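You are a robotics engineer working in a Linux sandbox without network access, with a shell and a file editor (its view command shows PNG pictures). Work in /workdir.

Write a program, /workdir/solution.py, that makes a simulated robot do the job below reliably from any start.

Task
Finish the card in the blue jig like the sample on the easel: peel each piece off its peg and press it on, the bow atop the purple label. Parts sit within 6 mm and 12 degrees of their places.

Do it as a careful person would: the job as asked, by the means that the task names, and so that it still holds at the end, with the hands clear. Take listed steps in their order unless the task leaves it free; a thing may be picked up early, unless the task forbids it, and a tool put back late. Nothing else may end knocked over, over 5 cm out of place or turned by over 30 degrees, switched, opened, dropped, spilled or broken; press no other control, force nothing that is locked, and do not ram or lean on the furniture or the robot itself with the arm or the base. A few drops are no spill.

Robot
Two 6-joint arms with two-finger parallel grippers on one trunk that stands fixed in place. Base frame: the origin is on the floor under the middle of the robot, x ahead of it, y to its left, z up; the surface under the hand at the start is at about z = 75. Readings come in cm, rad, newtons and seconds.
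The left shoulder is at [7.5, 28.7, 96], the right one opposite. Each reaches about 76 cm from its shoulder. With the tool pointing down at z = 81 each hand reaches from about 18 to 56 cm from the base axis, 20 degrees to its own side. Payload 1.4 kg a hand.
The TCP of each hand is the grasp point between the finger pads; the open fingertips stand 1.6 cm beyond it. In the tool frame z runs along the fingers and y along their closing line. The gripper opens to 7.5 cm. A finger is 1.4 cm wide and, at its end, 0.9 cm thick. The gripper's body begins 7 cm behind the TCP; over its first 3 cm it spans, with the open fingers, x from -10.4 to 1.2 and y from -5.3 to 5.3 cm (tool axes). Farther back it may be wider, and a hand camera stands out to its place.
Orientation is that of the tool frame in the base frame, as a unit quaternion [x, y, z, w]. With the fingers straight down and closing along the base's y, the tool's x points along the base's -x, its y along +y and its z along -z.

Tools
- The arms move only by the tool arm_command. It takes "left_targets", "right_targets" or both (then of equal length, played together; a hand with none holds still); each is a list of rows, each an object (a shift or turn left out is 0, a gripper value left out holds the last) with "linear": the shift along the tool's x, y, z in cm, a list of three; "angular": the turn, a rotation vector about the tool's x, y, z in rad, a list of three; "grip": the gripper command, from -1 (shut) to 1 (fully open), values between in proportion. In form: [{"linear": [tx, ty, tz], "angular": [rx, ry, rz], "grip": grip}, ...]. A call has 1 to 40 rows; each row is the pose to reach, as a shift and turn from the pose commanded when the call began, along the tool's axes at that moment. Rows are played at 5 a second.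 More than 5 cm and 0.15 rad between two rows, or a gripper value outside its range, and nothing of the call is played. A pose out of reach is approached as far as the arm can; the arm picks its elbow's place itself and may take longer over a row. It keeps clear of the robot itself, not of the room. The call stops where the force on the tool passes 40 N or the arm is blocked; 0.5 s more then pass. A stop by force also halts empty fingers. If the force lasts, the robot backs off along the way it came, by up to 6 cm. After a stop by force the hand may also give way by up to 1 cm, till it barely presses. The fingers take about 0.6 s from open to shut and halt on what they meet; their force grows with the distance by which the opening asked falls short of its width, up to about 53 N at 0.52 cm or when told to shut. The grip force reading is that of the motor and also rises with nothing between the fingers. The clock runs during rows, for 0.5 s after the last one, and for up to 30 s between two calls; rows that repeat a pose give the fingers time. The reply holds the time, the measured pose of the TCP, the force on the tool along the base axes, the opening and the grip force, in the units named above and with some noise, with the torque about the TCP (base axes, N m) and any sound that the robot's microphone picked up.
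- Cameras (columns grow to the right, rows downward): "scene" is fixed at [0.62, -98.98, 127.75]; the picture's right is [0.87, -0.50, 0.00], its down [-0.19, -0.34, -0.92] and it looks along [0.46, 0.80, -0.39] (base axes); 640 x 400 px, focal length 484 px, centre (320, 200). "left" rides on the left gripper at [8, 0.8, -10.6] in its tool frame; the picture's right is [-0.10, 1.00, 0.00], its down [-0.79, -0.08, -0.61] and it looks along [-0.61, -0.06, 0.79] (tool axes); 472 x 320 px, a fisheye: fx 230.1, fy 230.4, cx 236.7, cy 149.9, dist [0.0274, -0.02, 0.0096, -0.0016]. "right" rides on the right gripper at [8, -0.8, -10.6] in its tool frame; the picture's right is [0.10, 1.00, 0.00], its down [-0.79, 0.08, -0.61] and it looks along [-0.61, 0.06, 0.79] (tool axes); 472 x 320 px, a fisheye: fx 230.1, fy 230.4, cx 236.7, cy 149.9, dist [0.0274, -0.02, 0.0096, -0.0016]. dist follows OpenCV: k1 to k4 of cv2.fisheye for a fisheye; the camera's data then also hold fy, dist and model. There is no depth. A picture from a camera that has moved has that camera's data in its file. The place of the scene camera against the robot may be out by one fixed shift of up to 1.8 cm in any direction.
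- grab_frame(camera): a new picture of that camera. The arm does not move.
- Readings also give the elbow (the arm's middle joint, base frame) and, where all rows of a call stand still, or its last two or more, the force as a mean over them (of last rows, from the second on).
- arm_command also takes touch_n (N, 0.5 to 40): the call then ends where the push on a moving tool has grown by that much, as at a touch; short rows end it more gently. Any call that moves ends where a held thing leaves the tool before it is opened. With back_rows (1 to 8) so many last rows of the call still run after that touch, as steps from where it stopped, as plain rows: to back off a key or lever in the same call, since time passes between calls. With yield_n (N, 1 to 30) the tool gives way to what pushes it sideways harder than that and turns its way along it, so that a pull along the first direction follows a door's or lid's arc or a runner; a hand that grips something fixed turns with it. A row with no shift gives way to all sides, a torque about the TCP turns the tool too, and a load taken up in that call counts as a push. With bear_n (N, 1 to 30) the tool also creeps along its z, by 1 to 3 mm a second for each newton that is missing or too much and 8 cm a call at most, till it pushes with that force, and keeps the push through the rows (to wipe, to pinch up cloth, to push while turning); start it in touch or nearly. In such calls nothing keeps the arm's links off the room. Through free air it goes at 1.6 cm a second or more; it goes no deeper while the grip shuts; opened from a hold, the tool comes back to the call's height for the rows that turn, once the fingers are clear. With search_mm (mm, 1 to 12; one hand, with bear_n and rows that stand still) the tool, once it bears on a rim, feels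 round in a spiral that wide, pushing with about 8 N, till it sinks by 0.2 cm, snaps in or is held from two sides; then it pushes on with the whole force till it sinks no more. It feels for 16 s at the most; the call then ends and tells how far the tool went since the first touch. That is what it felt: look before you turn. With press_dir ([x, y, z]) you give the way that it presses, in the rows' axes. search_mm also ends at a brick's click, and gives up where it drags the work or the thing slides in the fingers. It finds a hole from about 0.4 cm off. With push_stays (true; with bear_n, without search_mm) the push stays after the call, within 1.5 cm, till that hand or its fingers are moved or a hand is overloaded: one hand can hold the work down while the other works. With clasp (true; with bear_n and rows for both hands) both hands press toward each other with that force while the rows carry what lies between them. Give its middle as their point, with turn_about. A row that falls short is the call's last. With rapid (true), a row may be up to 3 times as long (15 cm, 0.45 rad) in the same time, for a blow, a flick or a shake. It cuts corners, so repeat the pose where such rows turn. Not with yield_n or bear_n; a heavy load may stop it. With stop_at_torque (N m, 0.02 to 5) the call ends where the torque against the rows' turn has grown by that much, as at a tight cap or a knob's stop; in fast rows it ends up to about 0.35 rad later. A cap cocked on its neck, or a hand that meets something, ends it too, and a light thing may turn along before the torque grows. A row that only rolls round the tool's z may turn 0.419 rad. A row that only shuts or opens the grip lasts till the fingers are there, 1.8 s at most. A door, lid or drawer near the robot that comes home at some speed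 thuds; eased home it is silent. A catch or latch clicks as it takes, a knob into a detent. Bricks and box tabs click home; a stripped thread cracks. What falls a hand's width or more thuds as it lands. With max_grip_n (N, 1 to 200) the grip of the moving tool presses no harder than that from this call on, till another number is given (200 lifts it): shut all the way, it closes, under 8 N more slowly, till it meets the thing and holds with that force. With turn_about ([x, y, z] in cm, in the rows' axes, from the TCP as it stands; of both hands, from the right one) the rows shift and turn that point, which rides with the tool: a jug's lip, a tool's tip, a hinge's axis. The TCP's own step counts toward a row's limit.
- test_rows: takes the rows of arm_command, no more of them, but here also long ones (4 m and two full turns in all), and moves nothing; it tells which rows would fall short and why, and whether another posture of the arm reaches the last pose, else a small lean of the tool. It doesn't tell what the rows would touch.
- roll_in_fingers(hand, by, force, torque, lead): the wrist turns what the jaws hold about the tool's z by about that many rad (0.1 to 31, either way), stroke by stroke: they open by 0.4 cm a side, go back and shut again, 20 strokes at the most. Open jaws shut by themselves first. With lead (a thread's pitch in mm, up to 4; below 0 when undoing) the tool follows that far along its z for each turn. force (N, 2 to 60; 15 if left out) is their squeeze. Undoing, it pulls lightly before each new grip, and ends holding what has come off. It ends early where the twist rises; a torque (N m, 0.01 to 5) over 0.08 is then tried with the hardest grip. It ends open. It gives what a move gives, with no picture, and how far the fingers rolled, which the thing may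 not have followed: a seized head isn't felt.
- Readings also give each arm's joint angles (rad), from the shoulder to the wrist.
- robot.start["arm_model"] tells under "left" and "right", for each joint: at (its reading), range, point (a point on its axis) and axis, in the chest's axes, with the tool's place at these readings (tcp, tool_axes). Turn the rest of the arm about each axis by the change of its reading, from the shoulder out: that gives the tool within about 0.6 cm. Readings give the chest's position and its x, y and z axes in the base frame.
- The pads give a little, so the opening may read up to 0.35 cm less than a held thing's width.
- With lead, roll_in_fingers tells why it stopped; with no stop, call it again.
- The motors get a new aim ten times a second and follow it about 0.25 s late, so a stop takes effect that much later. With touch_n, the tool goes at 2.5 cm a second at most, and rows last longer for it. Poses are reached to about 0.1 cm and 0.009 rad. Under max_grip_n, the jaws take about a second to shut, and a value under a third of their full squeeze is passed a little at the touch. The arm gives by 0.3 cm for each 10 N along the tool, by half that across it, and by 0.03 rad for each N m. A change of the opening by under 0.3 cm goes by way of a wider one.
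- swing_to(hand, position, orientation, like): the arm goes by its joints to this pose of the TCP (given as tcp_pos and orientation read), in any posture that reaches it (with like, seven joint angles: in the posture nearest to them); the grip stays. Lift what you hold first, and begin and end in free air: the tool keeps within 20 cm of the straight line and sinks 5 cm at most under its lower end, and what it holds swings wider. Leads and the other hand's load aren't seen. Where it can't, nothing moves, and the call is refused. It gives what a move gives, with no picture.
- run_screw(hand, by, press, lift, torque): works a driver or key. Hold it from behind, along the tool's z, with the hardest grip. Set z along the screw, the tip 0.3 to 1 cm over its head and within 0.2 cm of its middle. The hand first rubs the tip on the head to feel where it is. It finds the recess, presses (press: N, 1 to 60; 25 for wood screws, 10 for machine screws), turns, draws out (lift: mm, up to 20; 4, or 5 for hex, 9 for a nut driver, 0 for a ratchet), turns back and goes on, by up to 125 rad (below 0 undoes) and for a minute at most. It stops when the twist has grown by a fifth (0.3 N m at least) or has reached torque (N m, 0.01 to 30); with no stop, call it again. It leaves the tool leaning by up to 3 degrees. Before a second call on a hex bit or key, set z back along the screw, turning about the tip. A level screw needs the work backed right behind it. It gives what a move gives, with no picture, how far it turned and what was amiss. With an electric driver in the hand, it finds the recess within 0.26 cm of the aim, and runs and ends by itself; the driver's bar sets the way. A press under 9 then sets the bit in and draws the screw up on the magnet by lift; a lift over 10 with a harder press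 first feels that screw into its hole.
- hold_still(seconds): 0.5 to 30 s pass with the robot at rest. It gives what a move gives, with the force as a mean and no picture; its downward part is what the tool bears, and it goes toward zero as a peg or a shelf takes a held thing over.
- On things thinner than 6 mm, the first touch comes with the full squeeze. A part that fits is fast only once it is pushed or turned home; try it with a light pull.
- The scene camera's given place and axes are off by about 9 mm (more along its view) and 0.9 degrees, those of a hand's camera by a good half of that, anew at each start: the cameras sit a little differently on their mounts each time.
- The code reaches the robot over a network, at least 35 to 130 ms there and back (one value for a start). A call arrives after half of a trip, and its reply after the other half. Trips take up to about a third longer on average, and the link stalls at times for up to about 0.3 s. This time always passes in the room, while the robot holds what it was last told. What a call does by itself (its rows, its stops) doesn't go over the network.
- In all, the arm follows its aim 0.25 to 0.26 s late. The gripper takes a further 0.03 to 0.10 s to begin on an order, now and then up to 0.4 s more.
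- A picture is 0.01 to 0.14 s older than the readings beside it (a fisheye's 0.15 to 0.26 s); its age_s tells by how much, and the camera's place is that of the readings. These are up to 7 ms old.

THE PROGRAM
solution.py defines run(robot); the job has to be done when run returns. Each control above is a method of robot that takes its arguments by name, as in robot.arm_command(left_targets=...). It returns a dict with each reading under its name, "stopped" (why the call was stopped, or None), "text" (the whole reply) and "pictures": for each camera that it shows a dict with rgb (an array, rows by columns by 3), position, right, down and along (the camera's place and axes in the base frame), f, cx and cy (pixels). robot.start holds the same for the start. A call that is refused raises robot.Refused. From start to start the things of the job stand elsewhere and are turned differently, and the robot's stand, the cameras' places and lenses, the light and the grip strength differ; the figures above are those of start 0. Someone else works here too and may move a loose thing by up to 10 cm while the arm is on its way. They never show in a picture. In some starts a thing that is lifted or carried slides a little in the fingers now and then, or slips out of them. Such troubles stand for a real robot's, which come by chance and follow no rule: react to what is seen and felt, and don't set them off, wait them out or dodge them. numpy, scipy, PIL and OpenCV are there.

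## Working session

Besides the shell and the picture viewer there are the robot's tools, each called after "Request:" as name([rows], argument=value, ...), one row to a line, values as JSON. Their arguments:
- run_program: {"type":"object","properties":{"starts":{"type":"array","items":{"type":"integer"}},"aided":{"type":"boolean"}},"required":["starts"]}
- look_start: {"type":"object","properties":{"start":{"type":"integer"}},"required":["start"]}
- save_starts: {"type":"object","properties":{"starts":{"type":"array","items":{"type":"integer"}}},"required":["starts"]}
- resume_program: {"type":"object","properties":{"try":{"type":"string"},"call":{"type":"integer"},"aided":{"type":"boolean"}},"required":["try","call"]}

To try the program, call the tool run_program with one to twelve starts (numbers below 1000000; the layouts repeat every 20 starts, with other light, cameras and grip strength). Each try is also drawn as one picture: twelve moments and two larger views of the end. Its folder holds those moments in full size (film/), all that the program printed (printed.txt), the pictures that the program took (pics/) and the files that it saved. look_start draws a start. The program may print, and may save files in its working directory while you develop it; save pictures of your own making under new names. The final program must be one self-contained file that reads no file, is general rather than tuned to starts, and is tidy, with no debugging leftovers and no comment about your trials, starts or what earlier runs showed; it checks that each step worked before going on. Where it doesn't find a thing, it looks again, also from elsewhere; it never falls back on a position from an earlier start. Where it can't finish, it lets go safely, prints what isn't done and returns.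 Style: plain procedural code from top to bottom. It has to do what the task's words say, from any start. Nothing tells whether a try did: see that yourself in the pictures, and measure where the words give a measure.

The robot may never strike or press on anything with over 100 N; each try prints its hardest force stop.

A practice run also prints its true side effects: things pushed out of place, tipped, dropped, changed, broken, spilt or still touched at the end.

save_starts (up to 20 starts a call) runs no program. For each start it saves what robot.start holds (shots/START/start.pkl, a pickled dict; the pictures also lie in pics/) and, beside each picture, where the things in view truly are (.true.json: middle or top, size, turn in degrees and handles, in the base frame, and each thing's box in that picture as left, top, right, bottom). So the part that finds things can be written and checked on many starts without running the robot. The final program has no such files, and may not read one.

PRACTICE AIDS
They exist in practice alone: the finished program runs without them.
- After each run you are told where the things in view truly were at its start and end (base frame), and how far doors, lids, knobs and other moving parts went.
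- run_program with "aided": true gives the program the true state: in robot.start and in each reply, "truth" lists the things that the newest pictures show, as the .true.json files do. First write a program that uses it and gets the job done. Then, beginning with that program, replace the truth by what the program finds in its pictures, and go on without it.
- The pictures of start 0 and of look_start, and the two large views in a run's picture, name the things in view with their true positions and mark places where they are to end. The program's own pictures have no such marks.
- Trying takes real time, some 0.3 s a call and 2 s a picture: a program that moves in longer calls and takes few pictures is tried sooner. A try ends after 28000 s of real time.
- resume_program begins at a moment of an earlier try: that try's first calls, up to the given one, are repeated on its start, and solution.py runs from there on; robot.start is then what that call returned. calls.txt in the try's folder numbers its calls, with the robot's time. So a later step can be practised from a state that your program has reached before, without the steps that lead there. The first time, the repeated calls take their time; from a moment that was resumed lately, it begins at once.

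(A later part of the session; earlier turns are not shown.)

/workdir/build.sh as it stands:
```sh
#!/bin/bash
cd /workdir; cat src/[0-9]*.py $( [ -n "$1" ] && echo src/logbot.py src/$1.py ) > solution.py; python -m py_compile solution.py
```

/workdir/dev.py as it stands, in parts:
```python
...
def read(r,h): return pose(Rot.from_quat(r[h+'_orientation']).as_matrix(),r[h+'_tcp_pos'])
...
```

```bash
cd /workdir; cat src/80_act.py src/logbot.py src/dev.py
```

```text
# ---------------------------------------------------------------- taking, laying and pressing

def lift(w, hand, height, step=0.6):
    return glide(w, hand, above(w, hand, tips(w, hand), height), step)


def back_off(w, hand):
    """Rise clear of the work and open the hand."""
    w["load"].pop(hand, None)
    lift(w, hand, 3.2)
    set_gap(w, hand, FULL_GAP)


def touch_down(w, hand, goal, beyond=0.0):
    """Sink to a pose, or that far beyond it, until the tool bears on something. Gives how far above the pose it rests."""
    for attempt in range(6):
        stopped = glide(w, hand, raised(goal, -0.1 - min(beyond, 0.15 * attempt)), 0.2)
        height, push = tips(w, hand)[2, 3] - goal[2, 3], bearing(w, hand)
        if stopped or height < 0.02 - beyond or push > (3.5 if height < 0.15 else 8):
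            break
    return height


def ease_off(w, hand):
    """Take the arm's weight off whatever the tool bears on."""
    for _ in range(3):
        if bearing(w, hand) > 2.5:
            lift(w, hand, 0.03 * bearing(w, hand))


def hover_over(w, hand, piece, grasp):
    """Come down over a piece in stages, aiming anew at each. Gives the grasp's pose, or None if the piece is not there."""
    goal = grasp["pose"]
    if not travel(w, hand, above(w, hand, goal, 3.2)):
        return None
    set_gap(w, hand, grasp["opening"])
    for height in (1.5, 0.8):
        view = look(w, hand)
        T, shown, match = fit_piece(w, [view], piece, piece["pose"], LEVEL)
        if match[0] > 0.75 and shown[0] > 0.5 and np.linalg.norm(T[:3, 3] - piece["pose"][:3, 3]) < 0.6:
            goal, piece["pose"] = T @ inv(piece["pose"]) @ goal, T
        elif in_sight(w, view["camera"][:3, 3], piece["pose"][:3, 3], 1.0):
            return None
        glide(w, hand, above(w, hand, goal, height), 0.6)
    return goal if settle(w, hand, above(w, hand, goal, 0.7)) else None


def load_points(piece, held):
    return carry(held, piece["outline"] * [[[1]], [[0.5]]] - piece["face"] * UP).reshape(-1, 3)


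def in_hand(w, hand, piece, held):
    """The held piece in the tool's axes, as the hand's camera sees it; None if it is gone.

    A bow that is held across its knot or a loop lies square to the pads."""
    view = look(w, hand)
    if not holds(w, hand):
        return None
    squared = piece["name"] == "bow" and gap(w, hand) < KNOT
    if squared:
        pivot = inv(held)[:3, 3] * [1, 1, 0]
        held = held @ flat(*pivot, np.arctan(-held[1, 0] / held[1, 1])) @ flat(*-pivot)
    spread = (0.03, 0.03, 0.003 if squared else 0.3, 0.6, 0.6, 0.03)
    T, shown, match = fit_piece(w, [view], piece, view["tips"] @ held, spread, (0.5, 0.25, 0.12))
    if piece["name"] == "label":
        T = upright([view], piece, T)
    if match[0] > 0.7:
        held = inv(view["tips"]) @ T
    w["load"][hand] = load_points(piece, held)
    return held


def card_rim_seen(w, view):
    """How many points of the card's rim the view shows where they belong."""
    rim = w["edges"][(w["edges"][:, 6:9] == COLOURS["card"]).all(1)]
    return locate_camera(dict(w, edges=rim), view, view["camera"], (1e-3, 0.02), (4, 3))[1]


def on_card(piece):
    return overlap(piece, piece["pose"], 0.0, {"pose": np.eye(4), "outline": CARD}) is not None


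def peel(w, hand, piece):
    """Twist a gripped piece off the card. False, with the card back in the jig, if the card keeps coming along."""
    seated, start = card_rim_seen(w, look(w, hand)), tips(w, hand)
    for twist in (0.12, 0.25):
        for angle in (twist, -twist, 0.0):
            glide(w, hand, piece["pose"] @ flat(0, 0, 0, angle) @ inv(piece["pose"]) @ start)
        lift(w, hand, 1.0, 0.4)
        if card_rim_seen(w, look(w, hand)) >= 0.65 * seated:
            return True
        settle(w, hand, raised(start, 0.35))
        touch_down(w, hand, start)
        ease_off(w, hand)
    return False


def pick(w, piece, grasp):
    """Grip a piece and lift it. Gives its pose in the tool's axes, or None."""
    hand = grasp["hand"]
    take_turn(w, hand)
    goal = hover_over(w, hand, piece, grasp)
    if goal is not None and touch_down(w, hand, goal, 0.5 * grasp["grounded"]) < 0.3:
        ease_off(w, hand)
        gripped = not set_gap(w, hand, 0, GRIP_N) and 0.5 * grasp["width"] < gap(w, hand) < grasp["width"] + 0.5
        start = tips(w, hand)
        if gripped and (not on_card(piece) or peel(w, hand, piece)):
            held = inv(start) @ piece["pose"]
            w["load"][hand] = load_points(piece, held)
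            glide(w, hand, above(w, hand, start, 2.2), 0.4)
            held = in_hand(w, hand, piece, held)
            if held is not None:
                return held
        elif gap(w, hand) > 0.6:
            set_gap(w, hand, gap(w, hand) + 0.8)
    piece["failed"].append((hand, grasp["pose"]))
    piece["setbacks"] += 1
    back_off(w, hand)
    return None


def bring(w, hand, piece, held, way):
    """Carry the piece to a place, aiming anew on the way down. Gives its pose in the tool's axes, or None."""
    place = raised(way["place"], way["fall"])
    if not travel(w, hand, above(w, hand, place @ inv(held), 2.0)):
        return None
    for height in (1.0, 0.55):
        held = in_hand(w, hand, piece, held)
        if held is None:
            return None
        glide(w, hand, above(w, hand, place @ inv(held), height), 0.5)
    if not settle(w, hand, above(w, hand, place @ inv(held), 0.5)):
        return None
    touch_down(w, hand, raised(place @ inv(held), 0.12))
    ease_off(w, hand)
    return held


def put_down(w, hand, piece, held, way):
    """Set the piece down at a place and let go. False if it could not be brought there."""
    held = bring(w, hand, piece, held, way)
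    if held is None:
        return False
    set_gap(w, hand, gap(w, hand) + 0.8)
    piece["pose"] = raised(tips(w, hand) @ held, -way["fall"])
    piece["waits"] += [way["place"]] * (not way["final"])
    return True


def sweep(w, hand, piece, held, way):
    """Make the piece's stroke along the slab, edging away from the slab where there is room, and rise again."""
    held = bring(w, hand, piece, held, way)
    for share in (0.35, 0.7, 1.0, 0.8) if held is not None else ():
        poses = flat(share * piece["stroke"], share * np.linspace(0.7, 0, 8), way["fall"]) @ way["place"] @ inv(held)
        blocked = rise(w["fixed"], poses, [gap(w, hand)])
        if blocked.min() > 0.3 or glide(w, hand, above(w, hand, poses[blocked.argmin()], 0.0), 0.15):
            break
    lift(w, hand, 3.2)


def move_piece(w, piece, ready):
    """Take a piece to its goal if it is ready for it and in reach, or else to a waiting place.

    A bow that lies aslant shifts as it is gripped, so it is first laid flat."""
    ready = ready and (piece["name"] != "bow" or piece["pose"][2, 2] > 0.99)
    grasp = choose_grasp(w, piece, ready)
    if grasp is None or (grasp["cost"] > AWKWARD and not piece["hemmed"]):
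        piece["hemmed"] = True
        piece["setbacks"] += 2
        return
    held, hand = pick(w, piece, grasp), grasp["hand"]
    if held is None:
        return
    origin = piece["pose"]
    piece.update(pose=None, hemmed=False, failed=[])
    redraw(w)
    heights = widened(obstacles(w), 0.15)
    option = (hand, held[None], np.array([gap(w, hand) + 0.1]), np.zeros(1))
    ways = [best_delivery(w, piece, [option], heights, ready), {"place": origin, "fall": 0.0, "final": False}]
    if piece["stroke"] and ways[0] and ways[0]["final"]:
        sweep(w, hand, piece, held, ways.pop(0))
    for way in filter(None, ways):
        if not holds(w, hand) or put_down(w, hand, piece, held, way):
            break
        piece["failed"].append((hand, grasp["pose"]))
    if piece["pose"] is None and holds(w, hand):
        touch_down(w, hand, raised(tips(w, hand), 0.3 - headroom(w, tips(w, hand), hand)))
        set_gap(w, hand, gap(w, hand) + 0.8)
    if piece["pose"] is None:
        T = tips(w, hand) @ held
        piece["pose"] = flat(T[0, 3], T[1, 3], height_at(heights, T[:3, 3]) + piece["face"], heading(T))
    back_off(w, hand)
    redraw(w)


def send(w, piece, aims, stroke=0.0):
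    """Take a piece to the handiest of other poses than its goal."""
    usual = piece["aims"]
    piece.update(aims=aims, stroke=stroke)
    move_piece(w, piece, True)
    piece.update(aims=usual, stroke=0.0)


def tip_off_peg(w, bow):
    """Set the bow on the brink of a peg, so that it tips off and lands on its other side."""
    peg, yaw = combinations(np.arange(len(PEGS)), np.radians(np.arange(0, 360, 20)))
    aims = flat(*np.array(PEGS)[peg].T, PEG_TOP + bow["face"], yaw) @ flat(0, BRINK, 0)
    landing = lattice(np.linspace(-2.2, 2.2, 9), np.linspace(0.6, 4, 7)).reshape(-1, 3)
    free = np.ptp(height_at(obstacles(w, bow), carry(aims, landing)), axis=1) < 0.05
    send(w, bow, aims[free] if free.any() else aims)


def turn_over(w, piece):
    """Draw the hanging end of a piece across a peg, so that it swings over between the pads, and lay it down beyond."""
    grasp = choose_turning(w, piece)
    if grasp is None:
        move_piece(w, piece, False)
    elif pick(w, piece, grasp) is not None:
        hand, stroke = grasp["hand"], grasp["stroke"]
        lose(piece)
        redraw(w)
        if travel(w, hand, raised(stroke[0], 1.5)):
            look(w, hand)
            if settle(w, hand, stroke[0]):
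                follow(w, hand, stroke[1:], 0.25)
        set_gap(w, hand, gap(w, hand) + 0.8)
        piece.update(last=tuple(tips(w, hand)[:2, 3].round()), face_down=False, failed=[])
        back_off(w, hand)


def misplacement(piece):
    """How far a piece is from its goal: cm and degrees."""
    miss = difference(piece["pose"], piece["goal"])
    return np.linalg.norm(miss[3:]), np.degrees(np.linalg.norm(miss[:2 if piece["name"] == "moon" else 3]))


def press(w, piece):
    """Press a piece on with the shut fingertips. True if they bore on it."""
    yaw, lean = combinations(np.radians(np.arange(0, 360, 15)), LEANS[1:-1])
    R, top = pointing_down(yaw, lean), piece["pose"][:3, 3] + (piece["thick"] - piece["face"]) * UP
    poses = pose(R, top - 0.6 * np.clip(lean / 0.2, -1, 1)[:, None] * R[:, :, 0])
    costs = {hand: 6 * np.abs(lean) + 20 * rise(widened(w["fixed"], 0.15), poses, [0.1]) + effort(w, hand, poses)
             + retrial(piece, hand, poses) + 2 * (hand not in w["at_work"]) for hand in HANDS}
    hand = min(HANDS, key=lambda hand: costs[hand].min())
    goal, bore = poses[costs[hand].argmin()], False
    if costs[hand].min() > 20:
        return False
    take_turn(w, hand)
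    if travel(w, hand, above(w, hand, goal, 2.5)):
        look(w, hand)
        set_gap(w, hand, 0.1, 10)
        glide(w, hand, above(w, hand, goal, 1.0), 0.6)
        if settle(w, hand, above(w, hand, goal, 0.6)) and touch_down(w, hand, goal, 0.5) < 0.35:
            stopped = command(w, hand, [{}] * 20, bear_n=PRESS_N, press_dir=(tips(w, hand)[:3, :3].T @ -UP).tolist())
            bore = not stopped and bearing(w, hand) > 8 and is_at(w, hand, goal, 0.8, 0.2)
        back_off(w, hand)
    piece["failed"] += [(hand, goal)] * (not bore)
    return bore


def overlap(piece, at, margin, other):
    """The corners of the area that the other piece shares with the piece, laid at a pose and widened by a margin."""
    rim = carry(at, piece["outline"])[:, None, :2] + oval(0, 0, margin, margin)
    outline = carry(other["pose"], other["outline"])[:, :2]
    area, corners = cv2.intersectConvexConvex(cv2.convexHull(np.float32(rim).reshape(-1, 2)), np.float32(outline))
    return corners[:, 0] if area > 0.1 else None


def lies_on(upper, lower):
    shared = overlap(lower, lower["pose"], 0.0, upper)
    if shared is None:
        return False
    tops = [T[2, 3] - (shared.mean(0) - T[:2, 3]) @ T[:2, 2] / T[2, 2] for T in (upper["pose"], lower["pose"])]
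    return tops[0] > tops[1] + 0.15


def under_slab(w, piece):
    return (w["station"] @ piece["pose"])[0, 3] < SLAB_FRONT + 3


def stranded(w, piece):
    """Whether a piece lies so far under the slab that the fingers cannot get at it."""
    return under_slab(w, piece) and (len(piece["failed"]) > 4 or choose_grasp(w, piece, False) is None)


def next_piece(w):
    """The piece to work on, and whether its goal is ready for it. The rake waits while it may be needed."""
    pieces = w["pieces"]
    loose = [p for p in pieces.values() if not p["pressed"] and p["pose"] is not None and p["tries"] < TRIES]
    due = [p for p in loose if all(pieces[name]["pressed"] for name in p["base"])]
    if not due:
        return None, False
    piece = min(due, key=lambda p: p["setbacks"] // 2)
    for step in range(len(loose)):
        others = [p for p in loose if p is not piece]
        on_goal = [p for p in others if overlap(piece, piece["goal"], 1.2, p) is not None and misplacement(piece)[0] > 0.5]
        beside = [p for p in others if overlap(piece, piece["pose"], 3.0, p) is not None and not p["hemmed"]]
        first = on_goal + [p for p in others if piece["name"] == RAKE and under_slab(w, p) and (p["hemmed"] or stranded(w, p))]
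        blocking = [p for p in others if lies_on(p, piece)] + first * (step == 0) + beside * piece["hemmed"]
        if not blocking:
            break
        piece = blocking[0]
    return piece, any(p is piece for p in due) and not first


def rake_out(w, piece, rake):
    """Draw a piece out from under the slab with the long side of another, which meets its far end first."""
    rim = carry(piece["pose"], piece["outline"])
    side = 1 if rim[rim[:, 0].argmin(), 1] < rim[rim[:, 0].argmax(), 1] else -1
    y = piece["pose"][1, 3] + SLAB_FRONT + 1.9 - (w["station"] @ piece["pose"])[0, 3]
    start = flat(side * ((side * rim[:, 0]).min() - 1.6), y, 0.95, -np.pi / 2) @ pose(turn([0, RAKE_DIP, 0]), [0, 0, 0])
    piece.update(hemmed=True, failed=[])
    if measure(w, rake):
        shift, yaw = combinations([0.0, 0.2, 0.4, 0.6], [0.0, np.pi])
        send(w, rake, start @ flat(shift, 0, 0, yaw), side * RAKE_STROKE)


def lay_pieces(w):
    """Bring the pieces to their places and press them on, as long as there is one to work on."""
    vain_searches, rake = 0, w["pieces"][RAKE]
    while True:
        if any(piece["pose"] is None for piece in w["pieces"].values()) and vain_searches < 2:
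            vain_searches += not search(w)
        piece, ready = next_piece(w)
        if piece is None:
            return
        piece["tries"] += 1
        if measure(w, piece):
            distance, angle = misplacement(piece)
            if piece is not rake and rake["pose"] is not None and not rake["pressed"] and stranded(w, piece):
                rake_out(w, piece, rake)
            elif piece["face_down"]:
                (tip_off_peg if piece["name"] == "bow" else turn_over)(w, piece)
            elif ready and distance < 0.44 and angle < 9.5:
                piece["pressed"] = press(w, piece)
            else:
                move_piece(w, piece, ready)


def check_card(w):
    """Look the pressed pieces over again; those out of place are to be done anew. True if all are in place."""
    views = []
    for _ in range(2):
        views += filter(None, [look_at(w, np.array([0, 0.5, 1.2]), 21, views)])
    for piece in w["pieces"].values():
        if piece["pressed"] and views:
            T, shown, match = fit_piece(w, views, piece, piece["pose"], LEVEL)
            piece["pose"] = upright(views, piece, T)
            distance, angle = misplacement(piece)
            piece["pressed"] = distance < 0.53 and angle < 11 and all(w["pieces"][name]["pressed"] for name in piece["base"])
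            if match.max() < 0.6:
                lose(piece)
    return all(piece["pressed"] for piece in w["pieces"].values())


def finish_card(w):
    """Lay the pieces, and go once more over those that the fingers have since worked beside."""
    for _ in range(4):
        lay_pieces(w)
        if check_card(w):
            for name in ("bat", "banner", "pumpkin"):
                press(w, w["pieces"][name])
            if check_card(w):
                return


def run(robot):
    w = new_world(robot)
    if find_station(w):
        draw_maps(w)
        find_easel(w)
        finish_card(w)
        for hand in sorted(w["at_work"]):
            park(w, hand)
    left = [name for name, piece in w["pieces"].items() if not piece["pressed"]]
    print("Not done: " + ", ".join(left) if left else "All six pieces are pressed on in their places.")

import pickle, sys, time, functools, traceback
NAMES={'moon':'moon sticker','label':'round label sticker','pumpkin':'pumpkin sticker','bat':'bat sticker','banner':'banner sticker','bow':'ribbon bow','easel':'sample easel'}
np.set_printoptions(precision=2,suppress=True,linewidth=220)
def say(*a):
    with open('log.txt','a') as f: print(*a,file=f)
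def show(T):
    if T is None: return 'None'
    return '(%.2f %.2f %.2f y%.0f t%.0f)'%(*T[:3,3],np.degrees(heading(T)),np.degrees(np.arccos(min(1,abs(T[2,2])))))
class LogBot:
    def __init__(s,robot):
        s.r=robot; s.truth={}; s.n=0; s.upd(robot.start); s.w=None
    def upd(s,r):
        for t in r.get('truth') or []:
            old=s.truth.get(t['name']); s.truth[t['name']]=t
            if old and 'button' not in t['name'] and t['name'] not in [v for k,v in NAMES.items() if k!='easel'] and np.linalg.norm(np.array(old['centre'])-t['centre'])>0.25: say('MOVED',t['name'],old['centre'],t['centre'],'#%d'%s.n)
    def true(s,n):
        t=s.truth.get(NAMES[n]); c=s.truth.get('bare black card')
        if not t or not c: return ''
        p=np.array(t['centre'])-c['centre']
        return 'true(%.1f %.1f %.1f y%.0f t%.0f)'%(-p[1],p[0],t['centre'][2]-75,(t['yaw']+270)%360-180,t['tilt'])
    def __getattr__(s,k): return getattr(s.r,k)
    def grab_frame(s,**k):
        r=s.r.grab_frame(**k); s.n+=1; s.upd(r); return r
    def hold_still(s,**k):
        r=s.r.hold_still(**k); s.n+=1; return r
    def arm_command(s,**k):
        r=s.r.arm_command(**k); s.n+=1; s.upd(r); h='left' if 'left_targets' in k else 'right'; rows=k[h+'_targets']
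        extra=[l for l in r['text'].split('\n') if l and not l.startswith(('left_','right_','t:','chest','left joints','right joints','truth','head pan','stops so'))]
        q=np.array(r[h+'_joint angles']); T=true_tips(s.w,h,q)[0] if s.w else np.eye(4)
        say('    #%d'%s.n,h[0],'n%d'%len(rows),np.array(rows[-1].get('linear',[])),*['%s=%s'%(a[:5],b) for a,b in k.items() if 'targets' not in a and 'dir' not in a],'->',show(T),'F',np.round(r.get(h+'_mean force',r[h+'_contact_force'])).astype(int),'gap',r[h+'_finger_gap'],r[h+'_gripper_force'],(r['stopped'] or '')[:40],str(extra)[:200] if extra else '')
        return r
def wrap(name,before=None,after=None):
    f=globals()[name]
    def g(*a,**k):
        if before: before(*a,**k)
        r=f(*a,**k)
        if after: after(r,*a,**k)
        return r
    globals()[name]=g
VIEWS=[]
def _view(v,w,*a):
    v['n']=w['robot'].n
    say('   look #%d'%v['n'],v['hand'][0],'agree %d/%d'%(v['agree'],v['enough']),show(v['tips']),'rest',w['fit'][v['hand']]['rest']*[57,57,57,1,1,1])
    VIEWS.append({k:(x.astype(np.uint8) if k=='free' else x) for k,x in v.items() if k not in('image','maps')})
_new=new_world
def new_world(robot):
    global WORLD
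    bot=LogBot(robot); WORLD=w=_new(bot); bot.w=w; return w
wrap('look',None,_view)
wrap('find_station',None,lambda r,w:say('STATION',show(w['station']),r and [v['agree'] for v in r]))
wrap('find_easel',None,lambda r,w:say('EASEL',show(w['easel']),w['robot'].true('easel')))
wrap('search',lambda w:say('SEARCH',[n for n,p in w['pieces'].items() if p['pose'] is None]),lambda r,w:[say('  found',n,show(p['pose']),w['robot'].true(n)) for n,p in w['pieces'].items() if not p['pressed']])
wrap('measure',None,lambda r,w,p:say('MEASURE',p['name'],'try',p['tries'],r,show(p['pose']),w['robot'].true(p['name']),'miss %.2f %.0f'%misplacement(p) if r else '','#%d'%w['robot'].n))
wrap('choose_grasp',None,lambda g,w,p,ready:say('GRASP',p['name'],'ready',ready,g and '%s cost %.1f final %d fall %.2f w %.1f/%.1f lean %d %s'%(g['hand'],g['cost'],g['final'],g['fall'],g['width'],g['opening'],np.degrees(np.arcsin(-g['pose'][2,0])),show(g['pose']))))
wrap('hover_over',None,lambda r,w,h,p,g:say('  hover',show(r),show(p['pose']),w['robot'].true(p['name'])))
wrap('card_rim_seen',None,lambda r,*a:say('  rim',r))
wrap('peel',None,lambda r,*a:say('PEEL',r))
wrap('touch_down',None,lambda r,*a:say('  touch %.2f'%r))
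wrap('in_hand',None,lambda r,w,h,p,held:say('  held',show(held),'->',show(r),'gap',gap(w,h),'at',show(None if r is None else tips(w,h)@r),w['robot'].true(p['name'])))
wrap('pick',None,lambda r,w,p,g:say('PICK',p['name'],'ok' if r is not None else 'FAILED','#%d'%w['robot'].n))
wrap('put_down',lambda w,h,p,held,way:say('  put to',show(way['place']),'fall %.2f'%way['fall']),lambda r,w,h,p,*a:say('PUT',p['name'],'ok' if r else 'FAILED',show(p['pose']),'#%d'%w['robot'].n))
wrap('sweep',lambda w,h,p,held,way:say('  sweep from',show(way['place']),way['fall']),lambda r,w,h,*a:say('PEEL swept#%d'%w['robot'].n))
wrap('choose_turning',None,lambda g,w,p:say('GRASP',p['name'],'ready turn',g and '%s cost %.1f final 0 fall 0 w %.1f/%.1f lean %d %s'%(g['hand'],g['cost'],g['width'],g['opening'],np.degrees(np.arcsin(-g['pose'][2,0])),show(g['pose'])),g and [show(T) for T in g['stroke']],g and np.degrees(np.arcsin(-g['stroke'][0,2,0]))))
wrap('turn_over',None,lambda r,w,p:say('PEEL turned',p['name'],w['robot'].true(p['name']),'#%d'%w['robot'].n))
wrap('tails_up',None,lambda r,w,v,p:say('  tails',r,w['robot'].true('bow')))
wrap('press',None,lambda r,w,p:say('PRESS',p['name'],r,'#%d'%w['robot'].n))
wrap('travel',None,lambda r,w,h,g:r or say('  TRAVEL FAILED',h,show(g)))
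wrap('check_card',None,lambda r,w:[say('CHECK',n,p['pressed'],show(p['pose']),w['robot'].true(n)) for n,p in w['pieces'].items()])
_fit=fit_piece
def fit_piece(w,views,piece,prior,spread,*a):
    r=_fit(w,views,piece,prior,spread,*a)
    if spread[0]<0.1 and len(views)==1: say('   fit',piece['name'],show(r[0]),r[1],r[2])
    return r
_run=run
def run(robot):
    t0=time.time()
    try: _run(robot)
    except BaseException: say('CRASH',traceback.format_exc()); raise
    finally:
        w=WORLD; say('END calls',w['robot'].n,'t',w['reading']['t'],'real %.0f'%(time.time()-t0))
        pickle.dump(dict(views=VIEWS,**{k:w[k] for k in ('station','mount','fit','easel')},start={k:v for k,v in robot.start.items() if k!='pictures'}),open('views.pkl','wb'))
```

```bash
cd /workdir; ./build.sh; python - <<'E'
import re,ast
s=open('solution.py').read()
for i,l in enumerate(s.split('\n'),1):
    if len(l)>120: print(i,len(l),l[:70])
t=ast.parse(s)
names=[]
for n in t.body:
    if isinstance(n,ast.FunctionDef): names.append(n.name)
    elif isinstance(n,ast.Assign):
        names+=[x.id for tg in n.targets for x in ast.walk(tg) if isinstance(x,ast.Name)]
    elif isinstance(n,(ast.Import,ast.ImportFrom)): names+=[a.asname or a.name for a in n.names]
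use={}
for x in ast.walk(t):
    if isinstance(x,ast.Name) and isinstance(x.ctx,ast.Load): use[x.id]=use.get(x.id,0)+1
print('unused',[n for n in names if not use.get(n)])
for f in t.body:
    if isinstance(f,ast.FunctionDef):
        st={x.id for x in ast.walk(f) if isinstance(x,ast.Name) and isinstance(x.ctx,ast.Store)}|{a.arg for a in f.args.args}
        ld={x.id for x in ast.walk(f) if isinstance(x,ast.Name) and isinstance(x.ctx,ast.Load)}
        if st-ld-{'_'}: print(f.name,st-ld-{'_'})
        if st&set(names): print('shadow',f.name,st&set(names))
print('nodoc',[f.name for f in t.body if isinstance(f,ast.FunctionDef) and not ast.get_docstring(f) and f.end_lineno-f.lineno>4])
E
python -m pyflakes solution.py; python -m pycodestyle --max-line-length=125 solution.py | head; cat /tmp/s.sh; cat /tmp/st.py; ls runs | tail -8; ls runs/053_* | head -20
```

```text
29 123 # The steps that enclose a finger: height above the tip, back, front, 
54 123 KEEP_OUT = [((0.1, 2.9, 17.1, 19.9), 9.5), ((16, 23, 19.7, 25), 6.5), 
256 124     return reply["stopped"] or next((trouble for trouble in ("out of r
378 125     """1 where the picture shows the table, 0 on the gripper, the slab
387 121     tall, shown = w["fixed"] * (w["fixed"] > w["ground"]), (points[...
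925 125         total = cost + effort(w, hand, poses) + blindness(w, hand, pos
1152 124     index, lean, along, spare = combinations(np.arange(len(frames)), l
1155 127     R = spin(np.arctan2(-frames[:, 0, 1], frames[:, 1, 1])) @ turn(np.
1206 126         cost = ways["cost"] + wobble(ways["width"]) + releases(w, hand
1210 124             cramped = rise(heights, poses, [ways[key][order, None] + n
1244 122         cost += (hand == failed_hand) * (2 * ((angle < 0.4) & (distanc
1285 127     ends = np.sign(lean)[:, None, None] * (rim[..., 0] + 0.45 * np.cli
1297 125         found.append({key: values[i] for key, values in ways.items()} 
1315 122     """Sink to a pose, or that far beyond it, until the tool bears on 
1332 123     """Come down over a piece in stages, aiming anew at each. Gives th
1596 123         on_goal = [p for p in others if overlap(piece, piece["goal"], 
1598 127         first = on_goal + [p for p in others if piece["name"] == RAKE 
1650 125             piece["pressed"] = distance < 0.53 and angle < 11 and all(
unused ['run']
shadow read_tips {'joints'}
shadow edge_pixels {'rise'}
shadow grasps {'lift'}
best_delivery {'poses'}
in_hand {'shown'}
check_card {'shown'}
nodoc ['learn_tips', 'new_piece', 'lies_on', 'run']
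#!/bin/bash
# short summary of runs
for d in "$@"; do echo "== $d"; grep -E '^(GRASP|PICK|PUT|PRESS|PEEL|SEARCH|CRASH|END|MEASURE.*False)' $d/log.txt | awk '
/^GRASP/{ if($5=="None") printf "[%s nograsp] ",$2; else printf "[%s %s c%s f%s l%s] ",$2,substr($5,1,1),$7,$9,$15; next}
/^PICK/{ if($3!="ok") printf "PICKFAIL%s ",$4; next}
/^PUT/{ if($3!="ok") printf "PUTFAIL%s ",$NF; next}
/^PRESS/{ printf "%s ",($3=="True"?"P":"PRESSFAIL" $4); next}
/^MEASURE/{ printf "lost(%s)%s ",$2,$NF; next}
{ printf "%s ",$0 }'; echo; done
import re,glob,numpy as np,collections
P=lambda s:np.array([float(x.lstrip('yt')) for x in s.split()])
wrap=lambda a:(a+180)%360-180
G=dict(moon=(0.16,3.19),pumpkin=(-2.66,-3.16),bat=(2.04,-1.89),banner=(2.04,-4.84),label=(0.56,2.9),bow=(0.56,3.83))
A=collections.defaultdict(list);B=collections.defaultdict(list);C=collections.defaultdict(list);D=collections.defaultdict(list)
import sys
for f in sorted(glob.glob('runs/%s_*/log.txt'%sys.argv[1])):
    if '038_start31' in f: continue
    L=open(f).read().split('\n'); put={}; last={}
    for l in L:
        m=re.match(r'PUT (\w+) ok \((.*?)\)',l)
        if m: put[m[1]]=np.hypot(*(P(m[2])[:2]-G[m[1]]))<1
        m=re.match(r'MEASURE (\w+) try \d+ True \((.*?)\) true\((.*?)\) miss (\S+) (\S+)',l)
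        if m and put.pop(m[1],False):
            n=m[1];a,t=P(m[2]),P(m[3]); last[n]=t
            A[n].append((float(m[4]),float(m[5]))); B[n].append((*(a-t)[:2],0 if n=='moon' else wrap(a[3]-t[3])))
        m=re.match(r'CHECK (\w+) \w+ \((.*?)\) true\((.*?)\)',l)
        if m:
            n=m[1];a,t=P(m[2]),P(m[3]); D[n].append((*(a-t)[:2],0 if n=='moon' else wrap(a[3]-t[3])))
            if n in last: C[n].append((np.hypot(*(t-last[n])[:2]),abs(wrap(t[3]-last[n][3])))); last[n]=t
np.set_printoptions(precision=2,suppress=True,linewidth=200)
for n in G:
    a,b,c,d=map(np.array,(A[n],B[n],C[n],D[n]))
    print(n,len(a),'miss top',np.sort(a[:,0])[-7:],np.sort(a[:,1])[-7:]); print('   measure err mean',b.mean(0),'sd',b.std(0),'max',abs(b).max(0)); print('   check err mean',d.mean(0),'sd',d.std(0),'max',abs(d).max(0)); print('   moved after',np.sort(c[:,0])[-7:],np.sort(c[:,1])[-7:])
060_start126
060_start197
061_start109
061_start111
061_start116
061_start119
061_start126
061_start197
runs/053_start101:
calls.txt
film
film.png
pics
printed.txt
solution.py

runs/053_start102:
calls.txt
film
film.png
pics
printed.txt
solution.py

runs/053_start103:
calls.txt
film
film.png
python3.13: No module named pyflakes
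python3.13: No module named pycodestyle
```

```bash
cd /workdir; awk '/^GRASP moon/{p=1} p{print} /PEEL turned/{exit}' runs/061_start116/log.txt | cut -c1-190 | grep -v 'look #' | sed -n 1,175p
```

```text
GRASP moon ready True right cost 12.1 final 0 fall 0.00 w 5.9/7.2 lean 29 (23.34 14.12 0.39 y-60 t30)
    #268 r n6 [-1.75 -0.69  1.16] -> (23.56 14.15 3.99 y-60 t30) F [-2 -1  0] gap 7.52 0.2  
    #269 r n2 [] max_g=200 -> (23.52 14.14 3.83 y-60 t30) F [1 1 1] gap 7.22 0.2  
   fit moon (23.58 13.73 0.40 y-0 t0) [1.] [0.98]
    #272 r n5 [0.79 0.08 1.75] -> (23.27 13.99 1.72 y-60 t30) F [-9 -4  1] gap 7.22 0.0  
   fit moon (23.57 13.71 0.40 y-0 t0) [1.] [0.96]
    #275 r n3 [0.3  0.08 0.54] -> (23.46 14.08 1.20 y-60 t30) F [-2 -1  2] gap 7.22 0.0  
  hover (23.37 14.05 0.39 y-60 t30) (23.57 13.71 0.40 y-0 t0) true(23.5 13.8 0.2 y173 t0)
    #276 r n6 [0.4  0.07 0.82] -> (23.31 14.11 0.47 y-60 t30) F [ 2 -1  5] gap 7.21 0.1  
  touch 0.07
    #277 r n2 [-0.06  0.   -0.12] -> (23.33 14.08 0.40 y-60 t30) F [-3 -2  2] gap 7.22 0.2  
    #278 r n2 [] max_g=7.5 -> (23.28 14.06 0.40 y-60 t30) F [1 0 2] gap 5.75 4.3  
    #279 r n7 [-1.02  0.04 -1.95] -> (23.31 14.03 2.59 y-60 t30) F [-1  0 -4] gap 5.74 6.8  
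   fit moon (23.55 13.74 2.33 y-0 t1) [0.57] [0.88]
  held (0.39 -0.07 -0.23 y-64 t30) -> (0.25 -0.02 -0.14 y-64 t31) gap 5.74 at (23.55 13.74 2.33 y-0 t1) true(23.5 13.7 2.2 y175 t1)
PICK moon ok #281
  put to (18.00 -2.00 1.00 y30 t0) fall 0.07
    #282 r n12 [ 9.38 12.23 -5.52] -> (17.68 -1.78 3.45 y-31 t30) F [2 2 0] gap 5.74 7.3  
   fit moon (18.07 -1.93 3.45 y30 t1) [0.82] [0.87]
  held (0.25 -0.02 -0.14 y-64 t31) -> (0.31 0.00 -0.17 y-64 t31) gap 5.74 at (18.07 -1.93 3.45 y30 t1) true(18.0 -1.9 3.3 y-155 t1)
    #285 r n4 [0.65 0.03 1.25] -> (17.66 -1.69 2.14 y-30 t31) F [-1  0  0] gap 5.74 7.0  
   fit moon (17.94 -1.86 2.18 y30 t0) [0.82] [0.85]
  held (0.31 0.00 -0.17 y-64 t31) -> (0.30 0.01 -0.16 y-64 t31) gap 5.74 at (17.94 -1.86 2.18 y30 t0) true(17.9 -1.9 2.0 y-155 t1)
    #288 r n3 [0.37 0.07 0.43] -> (17.72 -1.78 1.55 y-30 t31) F [ 0 -1  2] gap 5.74 6.9  
    #289 r n4 [0.22 0.02 0.38] -> (17.70 -1.93 1.07 y-30 t31) F [-1 -1  6] gap 5.74 6.5  
  touch -0.14
    #290 r n2 [-0.09  0.01 -0.16] -> (17.73 -1.95 1.12 y-30 t31) F [-8 -5  3] gap 5.74 6.9  
    #291 r n2 [-0.05  0.   -0.09] -> (17.66 -1.83 1.19 y-30 t31) F [-2 -3  1] gap 5.74 7.1  
    #292 r n2 [] max_g=200 -> (17.62 -1.95 1.12 y-30 t31) F [0 0 1] gap 6.55 0.0  
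PUT moon ok (17.90 -2.13 1.03 y30 t0) #292
    #293 r n7 [-1.52  0.14 -2.81] -> (17.65 -1.99 4.10 y-30 t31) F [ 0  0 -2] gap 6.55 0.1  
    #294 r n2 [] max_g=200 -> (17.75 -1.97 4.36 y-30 t31) F [ 0  0 -2] gap 7.53 0.1  
    #295 r n23 [-1.04  5.4   1.13] -> (14.47 -6.25 3.77 y44 t29) F [-1 -2  1] gap 7.53 0.1  
   fit moon (18.01 -2.05 1.00 y-0 t0) [1.] [0.99]
    #298 r n10 [ 4.44  0.56 -0.72] -> (17.01 -4.27 6.28 y45 t9) F [ 1  1 -1] gap 7.53 0.0  
MEASURE moon try 2 True (18.00 -2.07 1.00 y-0 t0) true(18.0 -2.1 0.8 y-155 t0) miss 18.60 0 #300
GRASP moon ready True left cost 1.2 final 1 fall 0.00 w 5.9/7.2 lean 0 (18.00 -2.07 0.64 y150 t0)
    #301 r n37 [ 14.25  33.37 -17.16] -> (53.13 -14.45 22.26 y-89 t0) F [-2  0 -2] gap 7.53 0.0  
    #302 l n22 [-14.04 -41.67  17.69] -> (18.33 -2.18 4.10 y150 t0) F [-5  5  0] gap 7.49 0.0  
    #303 l n2 [] max_g=200 -> (18.28 -2.37 3.94 y150 t0) F [ 0  0 -1] gap 7.18 0.2  
   fit moon (18.05 -2.07 1.00 y-0 t0) [1.] [0.96]
    #306 l n4 [ 0.15 -0.01  1.59] -> (18.09 -1.83 2.50 y150 t0) F [-5  4  0] gap 7.18 0.0  
   fit moon (18.03 -2.05 1.00 y-0 t0) [1.] [0.94]
    #309 l n3 [ 0.21 -0.15  1.04] -> (17.97 -1.97 1.38 y150 t0) F [ 3 -4 -1] gap 7.18 0.0  
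  hover (18.03 -2.05 0.64 y150 t0) (18.03 -2.05 1.00 y-0 t0) true(18.0 -2.1 0.8 y-155 t0)
    #310 l n6 [-0.1  -0.06  0.85] -> (18.07 -2.02 0.76 y150 t0) F [-1  1  2] gap 7.18 0.1  
    #311 l n3 [ 0.01 -0.07  0.37] -> (18.10 -2.11 0.64 y150 t0) F [ 7 -8  8] gap 7.2 0.1  
  touch 0.00
    #312 l n2 [ 0.    0.01 -0.24] -> (18.12 -2.09 0.62 y150 t0) F [-4  4  4] gap 7.18 0.0  
    #313 l n2 [ 0.    0.   -0.12] -> (18.10 -1.97 0.79 y150 t0) F [-6  6  2] gap 7.18 0.0  
    #314 l n2 [] max_g=7.5 -> (18.04 -2.07 0.69 y150 t0) F [ 0 -1  2] gap 5.73 6.5  
    #315 l n7 [ 0.    0.07 -2.2 ] -> (17.93 -2.18 2.43 y150 t0) F [ 0  0 -2] gap 5.73 6.8  
   fit moon (17.85 -2.14 2.68 y-0 t0) [0.8] [0.83]
  held (0.01 0.01 -0.31 y150 t0) -> (0.04 -0.01 -0.31 y150 t0) gap 5.73 at (17.85 -2.14 2.68 y-0 t0) true(17.9 -2.1 2.5 y-155 t0)
PICK moon ok #317
  put to (0.16 3.19 1.20 y120 t0) fall 0.00
    #318 l n35 [18.3  -5.11 -0.31] -> (7.00 1.00 3.01 y-136 t0) F [-8  4  0] gap 4.13 0.0 stopped in row 23 (left hand): the held  ['stopped in row 23 (left hand): the held thing left the to
  TRAVEL FAILED left (0.15 3.23 2.89 y-90 t0)
PUT moon FAILED None #318
    #319 l n7 [-0.07  0.05 -3.2 ] -> (7.02 1.09 6.07 y-136 t0) F [-7  4  0] gap 1.14 0.1  
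    #320 l n2 [] max_g=200 -> (7.12 1.08 6.16 y-136 t0) F [-3  2 -1] gap 7.53 0.1  
    #321 l n6 [-2.74 -1.23 -0.14] -> (9.94 1.89 6.17 y-150 t10) F [ 5 -3  0] gap 7.53 0.1  
    #324 l n23 [-0.31 -7.3   2.26] -> (13.20 -3.69 3.81 y135 t20) F [ 4 -5 -1] gap 7.53 0.0  
MEASURE moon try 3 True (9.78 0.48 1.21 y-0 t4) true(9.8 0.5 1.0 y-98 t4) miss 9.99 4 #326
GRASP moon ready True left cost 1.2 final 1 fall 0.04 w 5.9/7.2 lean 0 (9.77 0.45 0.85 y-60 t3)
    #327 l n24 [ 5.13 -0.02  1.88] -> (10.06 0.12 4.05 y-80 t4) F [ 4 -2  0] gap 7.53 0.0  
    #328 l n5 [-0.52  0.38 -0.01] -> (9.78 0.57 4.13 y-60 t3) F [ 5 -3 -1] gap 7.53 0.1  
    #329 l n2 [] max_g=200 -> (9.83 0.68 4.33 y-60 t3) F [-5  2  0] gap 7.21 0.0  
   fit moon (9.74 0.49 1.21 y-0 t4) [1.] [0.97]
    #332 l n5 [0.17 0.16 1.93] -> (9.78 0.27 2.38 y-60 t3) F [-9  5  1] gap 7.21 0.0  
   fit moon (9.73 0.47 1.21 y-0 t4) [1.] [0.97]
    #335 l n3 [-0.11 -0.11  0.7 ] -> (9.79 0.52 1.51 y-60 t2) F [-4  2  2] gap 7.21 0.0  
  hover (9.72 0.44 0.85 y-60 t3) (9.73 0.47 1.21 y-0 t4) true(9.8 0.5 1.0 y-98 t4)
    #336 l n5 [0.06 0.07 0.76] -> (9.64 0.44 0.89 y-60 t3) F [-6  3  3] gap 7.2 0.1  
    #337 l n3 [ 0.06 -0.09  0.28] -> (9.75 0.33 0.79 y-60 t3) F [-5  4  5] gap 7.2 0.1  
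  touch -0.06
    #338 l n2 [-0.    0.   -0.16] -> (9.69 0.41 0.86 y-60 t3) F [-7  4  3] gap 7.21 0.0  
    #339 l n2 [-0.    0.   -0.09] -> (9.79 0.41 0.88 y-60 t3) F [ 4 -2  4] gap 7.2 0.1  
    #340 l n2 [-0.    0.   -0.13] -> (9.77 0.41 0.91 y-60 t3) F [-6  3  1] gap 7.21 0.1  
    #341 l n2 [] max_g=7.5 -> (10.64 1.04 1.07 y-60 t0) F [ 2 -2  3] gap 3.03 4.8  
    #342 l n7 [-0.05 -0.03 -2.2 ] -> (10.76 0.82 3.14 y-60 t1) F [ 9 -5  3] gap 1.18 13.1  
   fit moon (10.13 -0.25 3.53 y-0 t5) [0.81] [0.69]
  held (0.04 1.08 -0.14 y-60 t4) -> (0.04 1.08 -0.14 y-60 t4) gap 1.08 at (10.04 0.18 3.49 y-0 t5) true(9.5 -0.3 2.0 y-92 t38)
PICK moon ok #345
  put to (0.16 3.19 1.20 y-40 t0) fall 0.00
    #346 l n12 [-6.65  7.53  0.25] -> (0.36 2.78 3.08 y-100 t3) F [-1  0 -1] gap 0.0 0.0 stopped in row 12 (left hand): the held  ['stopped in row 12 (left hand): the held thing left the too
  TRAVEL FAILED left (1.23 3.04 3.11 y-100 t4)
PUT moon FAILED None #346
    #347 l n7 [-0.22 -0.03 -3.19] -> (0.30 2.75 6.18 y-100 t3) F [ 6 -2 -1] gap 0.0 0.0  
    #348 l n2 [] max_g=200 -> (0.33 2.73 6.26 y-100 t3) F [-3  1 -1] gap 7.5 0.0  
    #349 l n5 [-3.05  0.25  0.15] -> (0.76 5.82 6.16 y-105 t10) F [-1  1 -1] gap 7.5 0.0  
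    #352 l n18 [ 3.19 -2.72 -0.79] -> (2.20 1.43 6.18 y165 t10) F [ 4 -1 -1] gap 7.5 0.1  
MEASURE moon try 4 False None true(2.7 0.8 1.3 y-65 t174)  #354
SEARCH ['moon']
    #355 l n7 [-1.92  0.15 -3.6 ] -> (3.01 1.43 10.30 y164 t10) F [-3  2 -1] gap 7.5 0.1  
    #358 l n26 [-7.17  4.42  2.29] -> (11.64 3.84 7.00 y-50 t20) F [12 -3 -2] gap 7.5 0.0  
    #359 l n10 [-3.76 -4.36 -0.63] -> (12.51 9.68 8.07 y0 t30) F [-7  2  0] gap 7.5 0.1  
    #362 l n25 [-21.83  24.54 -30.64] -> (-22.58 -14.82 22.42 y-89 t0) F [ 1  0 -1] gap 7.5 0.1  
    #363 r n33 [-8.97 18.08 11.35] -> (33.60 -6.46 11.27 y30 t10) F [-3 -1  0] gap 7.53 0.0  
    #366 r n29 [-11.97 -11.93   3.48] -> (16.25 -2.73 9.53 y-114 t25) F [-6 -1  0] gap 7.53 0.1  
    #367 r n11 [0.72 5.04 2.83] -> (10.64 -1.44 9.00 y-165 t30) F [-6 -3  0] gap 7.53 0.0  
    #370 r n16 [-25.8    0.81 -15.05] -> (40.03 7.79 8.73 y164 t30) F [-4  1  0] gap 7.53 0.1  
    #373 r n11 [  7.13 -15.73   5.19] -> (27.18 -5.42 8.85 y-180 t30) F [2 1 0] gap 7.53 0.0  
    #376 r n13 [8.86 8.34 6.18] -> (16.16 2.20 7.45 y-165 t30) F [-5 -2  1] gap 7.53 0.0  
    #379 r n14 [-17.46  -9.21 -14.47] -> (41.04 0.34 11.30 y-120 t10) F [ 5  1 -1] gap 7.53 0.1  
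    #382 r n23 [ 1.11 13.94  3.25] -> (28.52 6.31 8.00 y22 t27) F [-6 -6  0] gap 7.53 0.1  
    #383 r n5 [-1.42 -1.49  0.14] -> (26.79 7.24 7.58 y45 t30) F [1 0 0] gap 7.53 0.1  
    #386 r n35 [  9.25  34.55 -10.58] -> (53.69 -14.19 22.27 y-89 t0) F [ 3 -1  0] gap 7.53 0.0  
    #387 l n24 [-24.67 -24.87  15.99] -> (3.08 9.37 6.60 y-0 t30) F [-5  1  1] gap 7.5 0.0  
    #390 l n25 [-2.55  6.78  0.91] -> (-0.07 2.68 4.11 y-150 t13) F [-4  3  0] gap 7.5 0.1  
    #391 l n11 [-3.23  1.89 -4.07] -> (2.11 5.78 7.90 y150 t30) F [-1  1 -1] gap 7.5 0.0  
    #394 l n33 [ 17.51 -30.8   -6.95] -> (-22.65 -14.69 22.52 y-90 t0) F [ 0  0 -1] gap 7.5 0.0  
    #395 r n33 [-25.09  16.46  13.09] -> (35.92 9.62 8.85 y29 t29) F [-7 -4  1] gap 7.53 0.1  
   fit moon (2.70 0.82 1.49 y0 t6) [1.] [0.96]
  found moon (2.70 0.82 1.49 y0 t6) true(2.7 0.8 1.3 y-65 t174)
  found label (11.28 -4.15 1.00 y-46 t0) true(11.4 -4.2 0.8 y-50 t0)
  found bow (22.65 -10.93 0.28 y162 t0) true(22.7 -10.9 0.4 y160 t0)
    #398 r n33 [ 8.55 30.31 -9.32] -> (53.76 -14.34 22.43 y-89 t1) F [ 4 -1  2] gap 7.53 0.0  
    #399 l n18 [-19.44 -25.96  15.7 ] -> (3.45 4.30 6.46 y-90 t10) F [-6  2  0] gap 7.5 0.0  
   fit moon (2.73 0.68 1.51 y-0 t5) [1.] [0.97]
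    #402 l n22 [ 5.81 -3.07 -0.64] -> (5.86 -2.24 5.87 y150 t0) F [ 5 -3 -1] gap 7.5 0.1  
MEASURE moon try 5 True (2.73 0.73 1.56 y-0 t4) true(2.7 0.8 1.3 y-65 t174) miss 3.57 4 #404
GRASP moon ready turn left cost 3.4 final 0 fall 0 w 5.9/7.2 lean -19 (3.13 0.72 1.34 y1 t20) ['(15.33 7.84 3.70 y-105 t52)', '(14.45 4.56 3.70 y-105 t52)', '(14.20 3.59 2.55 y-105 t52)', '(
    #405 l n25 [3.27 0.2  1.29] -> (3.96 -0.10 5.02 y-64 t14) F [-5  1  0] gap 7.5 0.1  
    #406 l n12 [-1.06  0.5   0.06] -> (3.18 0.77 4.51 y1 t21) F [-1  0  0] gap 7.5 0.1  
    #407 l n2 [] max_g=200 -> (3.25 0.71 4.44 y1 t21) F [ 3  0 -1] gap 7.22 0.1  
   fit moon (2.76 0.79 1.55 y-0 t4) [1.] [0.97]
    #410 l n4 [-0.74 -0.17  1.5 ] -> (3.23 0.90 3.08 y1 t21) F [-1  0  1] gap 7.22 0.0  
   fit moon (2.78 0.79 1.55 y-0 t4) [1.] [0.97]
    #413 l n3 [-0.38  0.13  0.94] -> (3.12 0.74 2.13 y2 t20) F [-4  0  1] gap 7.22 0.1  
  hover (3.19 0.78 1.33 y1 t20) (2.78 0.79 1.55 y-0 t4) true(2.7 0.8 1.3 y-65 t174)
    #414 l n6 [-0.24 -0.06  0.86] -> (3.27 0.72 1.26 y1 t20) F [-2  2  4] gap 7.22 0.0  
    #415 l n3 [-0.15 -0.05  0.14] -> (3.18 0.81 1.23 y1 t20) F [-4  1  5] gap 7.21 0.0  
  touch -0.10
    #416 l n2 [ 0.05  0.   -0.14] -> (3.19 0.83 1.27 y1 t20) F [-3  0  3] gap 7.22 0.2  
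    #417 l n2 [ 0.03  0.   -0.08] -> (3.11 0.87 1.31 y1 t20) F [2 0 1] gap 7.22 0.0  
    #418 l n2 [] max_g=7.5 -> (3.21 0.59 1.31 y2 t21) F [3 0 1] gap 5.82 5.4  
  rim 51
    #421 l n2 [ 0.06  0.02 -0.04] -> (2.98 0.70 1.34 y8 t20) F [4 1 0] gap 5.82 5.9  
    #422 l n3 [0.   0.03 0.15] -> (3.18 0.71 1.33 y-5 t21) F [-1  0  0] gap 5.82 5.7  
    #423 l n2 [-0.02  0.15 -0.01] -> (3.07 0.72 1.34 y1 t21) F [4 0 2] gap 5.82 5.7  
    #424 l n4 [ 0.35  0.02 -0.94] -> (3.21 0.62 2.05 y1 t20) F [ 0  0 -1] gap 5.82 5.7  
  rim 61
PEEL True
    #427 l n5 [ 0.61  0.14 -1.35] -> (3.08 0.68 3.50 y1 t20) F [ 1  0 -2] gap 5.82 5.1  
   fit moon (2.81 0.57 3.71 y-0 t4) [0.82] [0.96]
  held (-0.31 -0.19 -0.39 y0 t22) -> (-0.21 0.08 -0.34 y0 t22) gap 5.82 at (2.81 0.57 3.71 y-0 t4) true(2.7 0.6 3.4 y-65 t174)
PICK moon ok #429
    #430 l n29 [12.04 -6.54  2.29] -> (15.16 7.84 5.16 y-104 t52) F [-1  0  2] gap 5.82 5.2  
    #433 l n3 [ 1.17 -0.11  1.01] -> (15.34 7.88 3.70 y-106 t52) F [-2  1  2] gap 5.82 5.4  
    #434 l n38 [ 6.17 -0.26 -5.45] -> (13.21 0.25 2.13 y-105 t46) F [-2  2  1] gap 5.73 6.6  
    #435 l n2 [] max_g=200 -> (13.09 0.08 1.93 y-105 t45) F [-3  2  2] gap 6.54 0.0  
    #436 l n7 [-2.32  0.07 -2.21] -> (13.23 -0.01 4.98 y-105 t44) F [ 0 -1 -3] gap 6.54 0.1  
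    #437 l n2 [] max_g=200 -> (13.23 -0.11 5.00 y-105 t44) F [ 0  0 -2] gap 7.49 0.1  
PEEL turned moon true(13.4 1.0 1.8 y134 t21) #437
```

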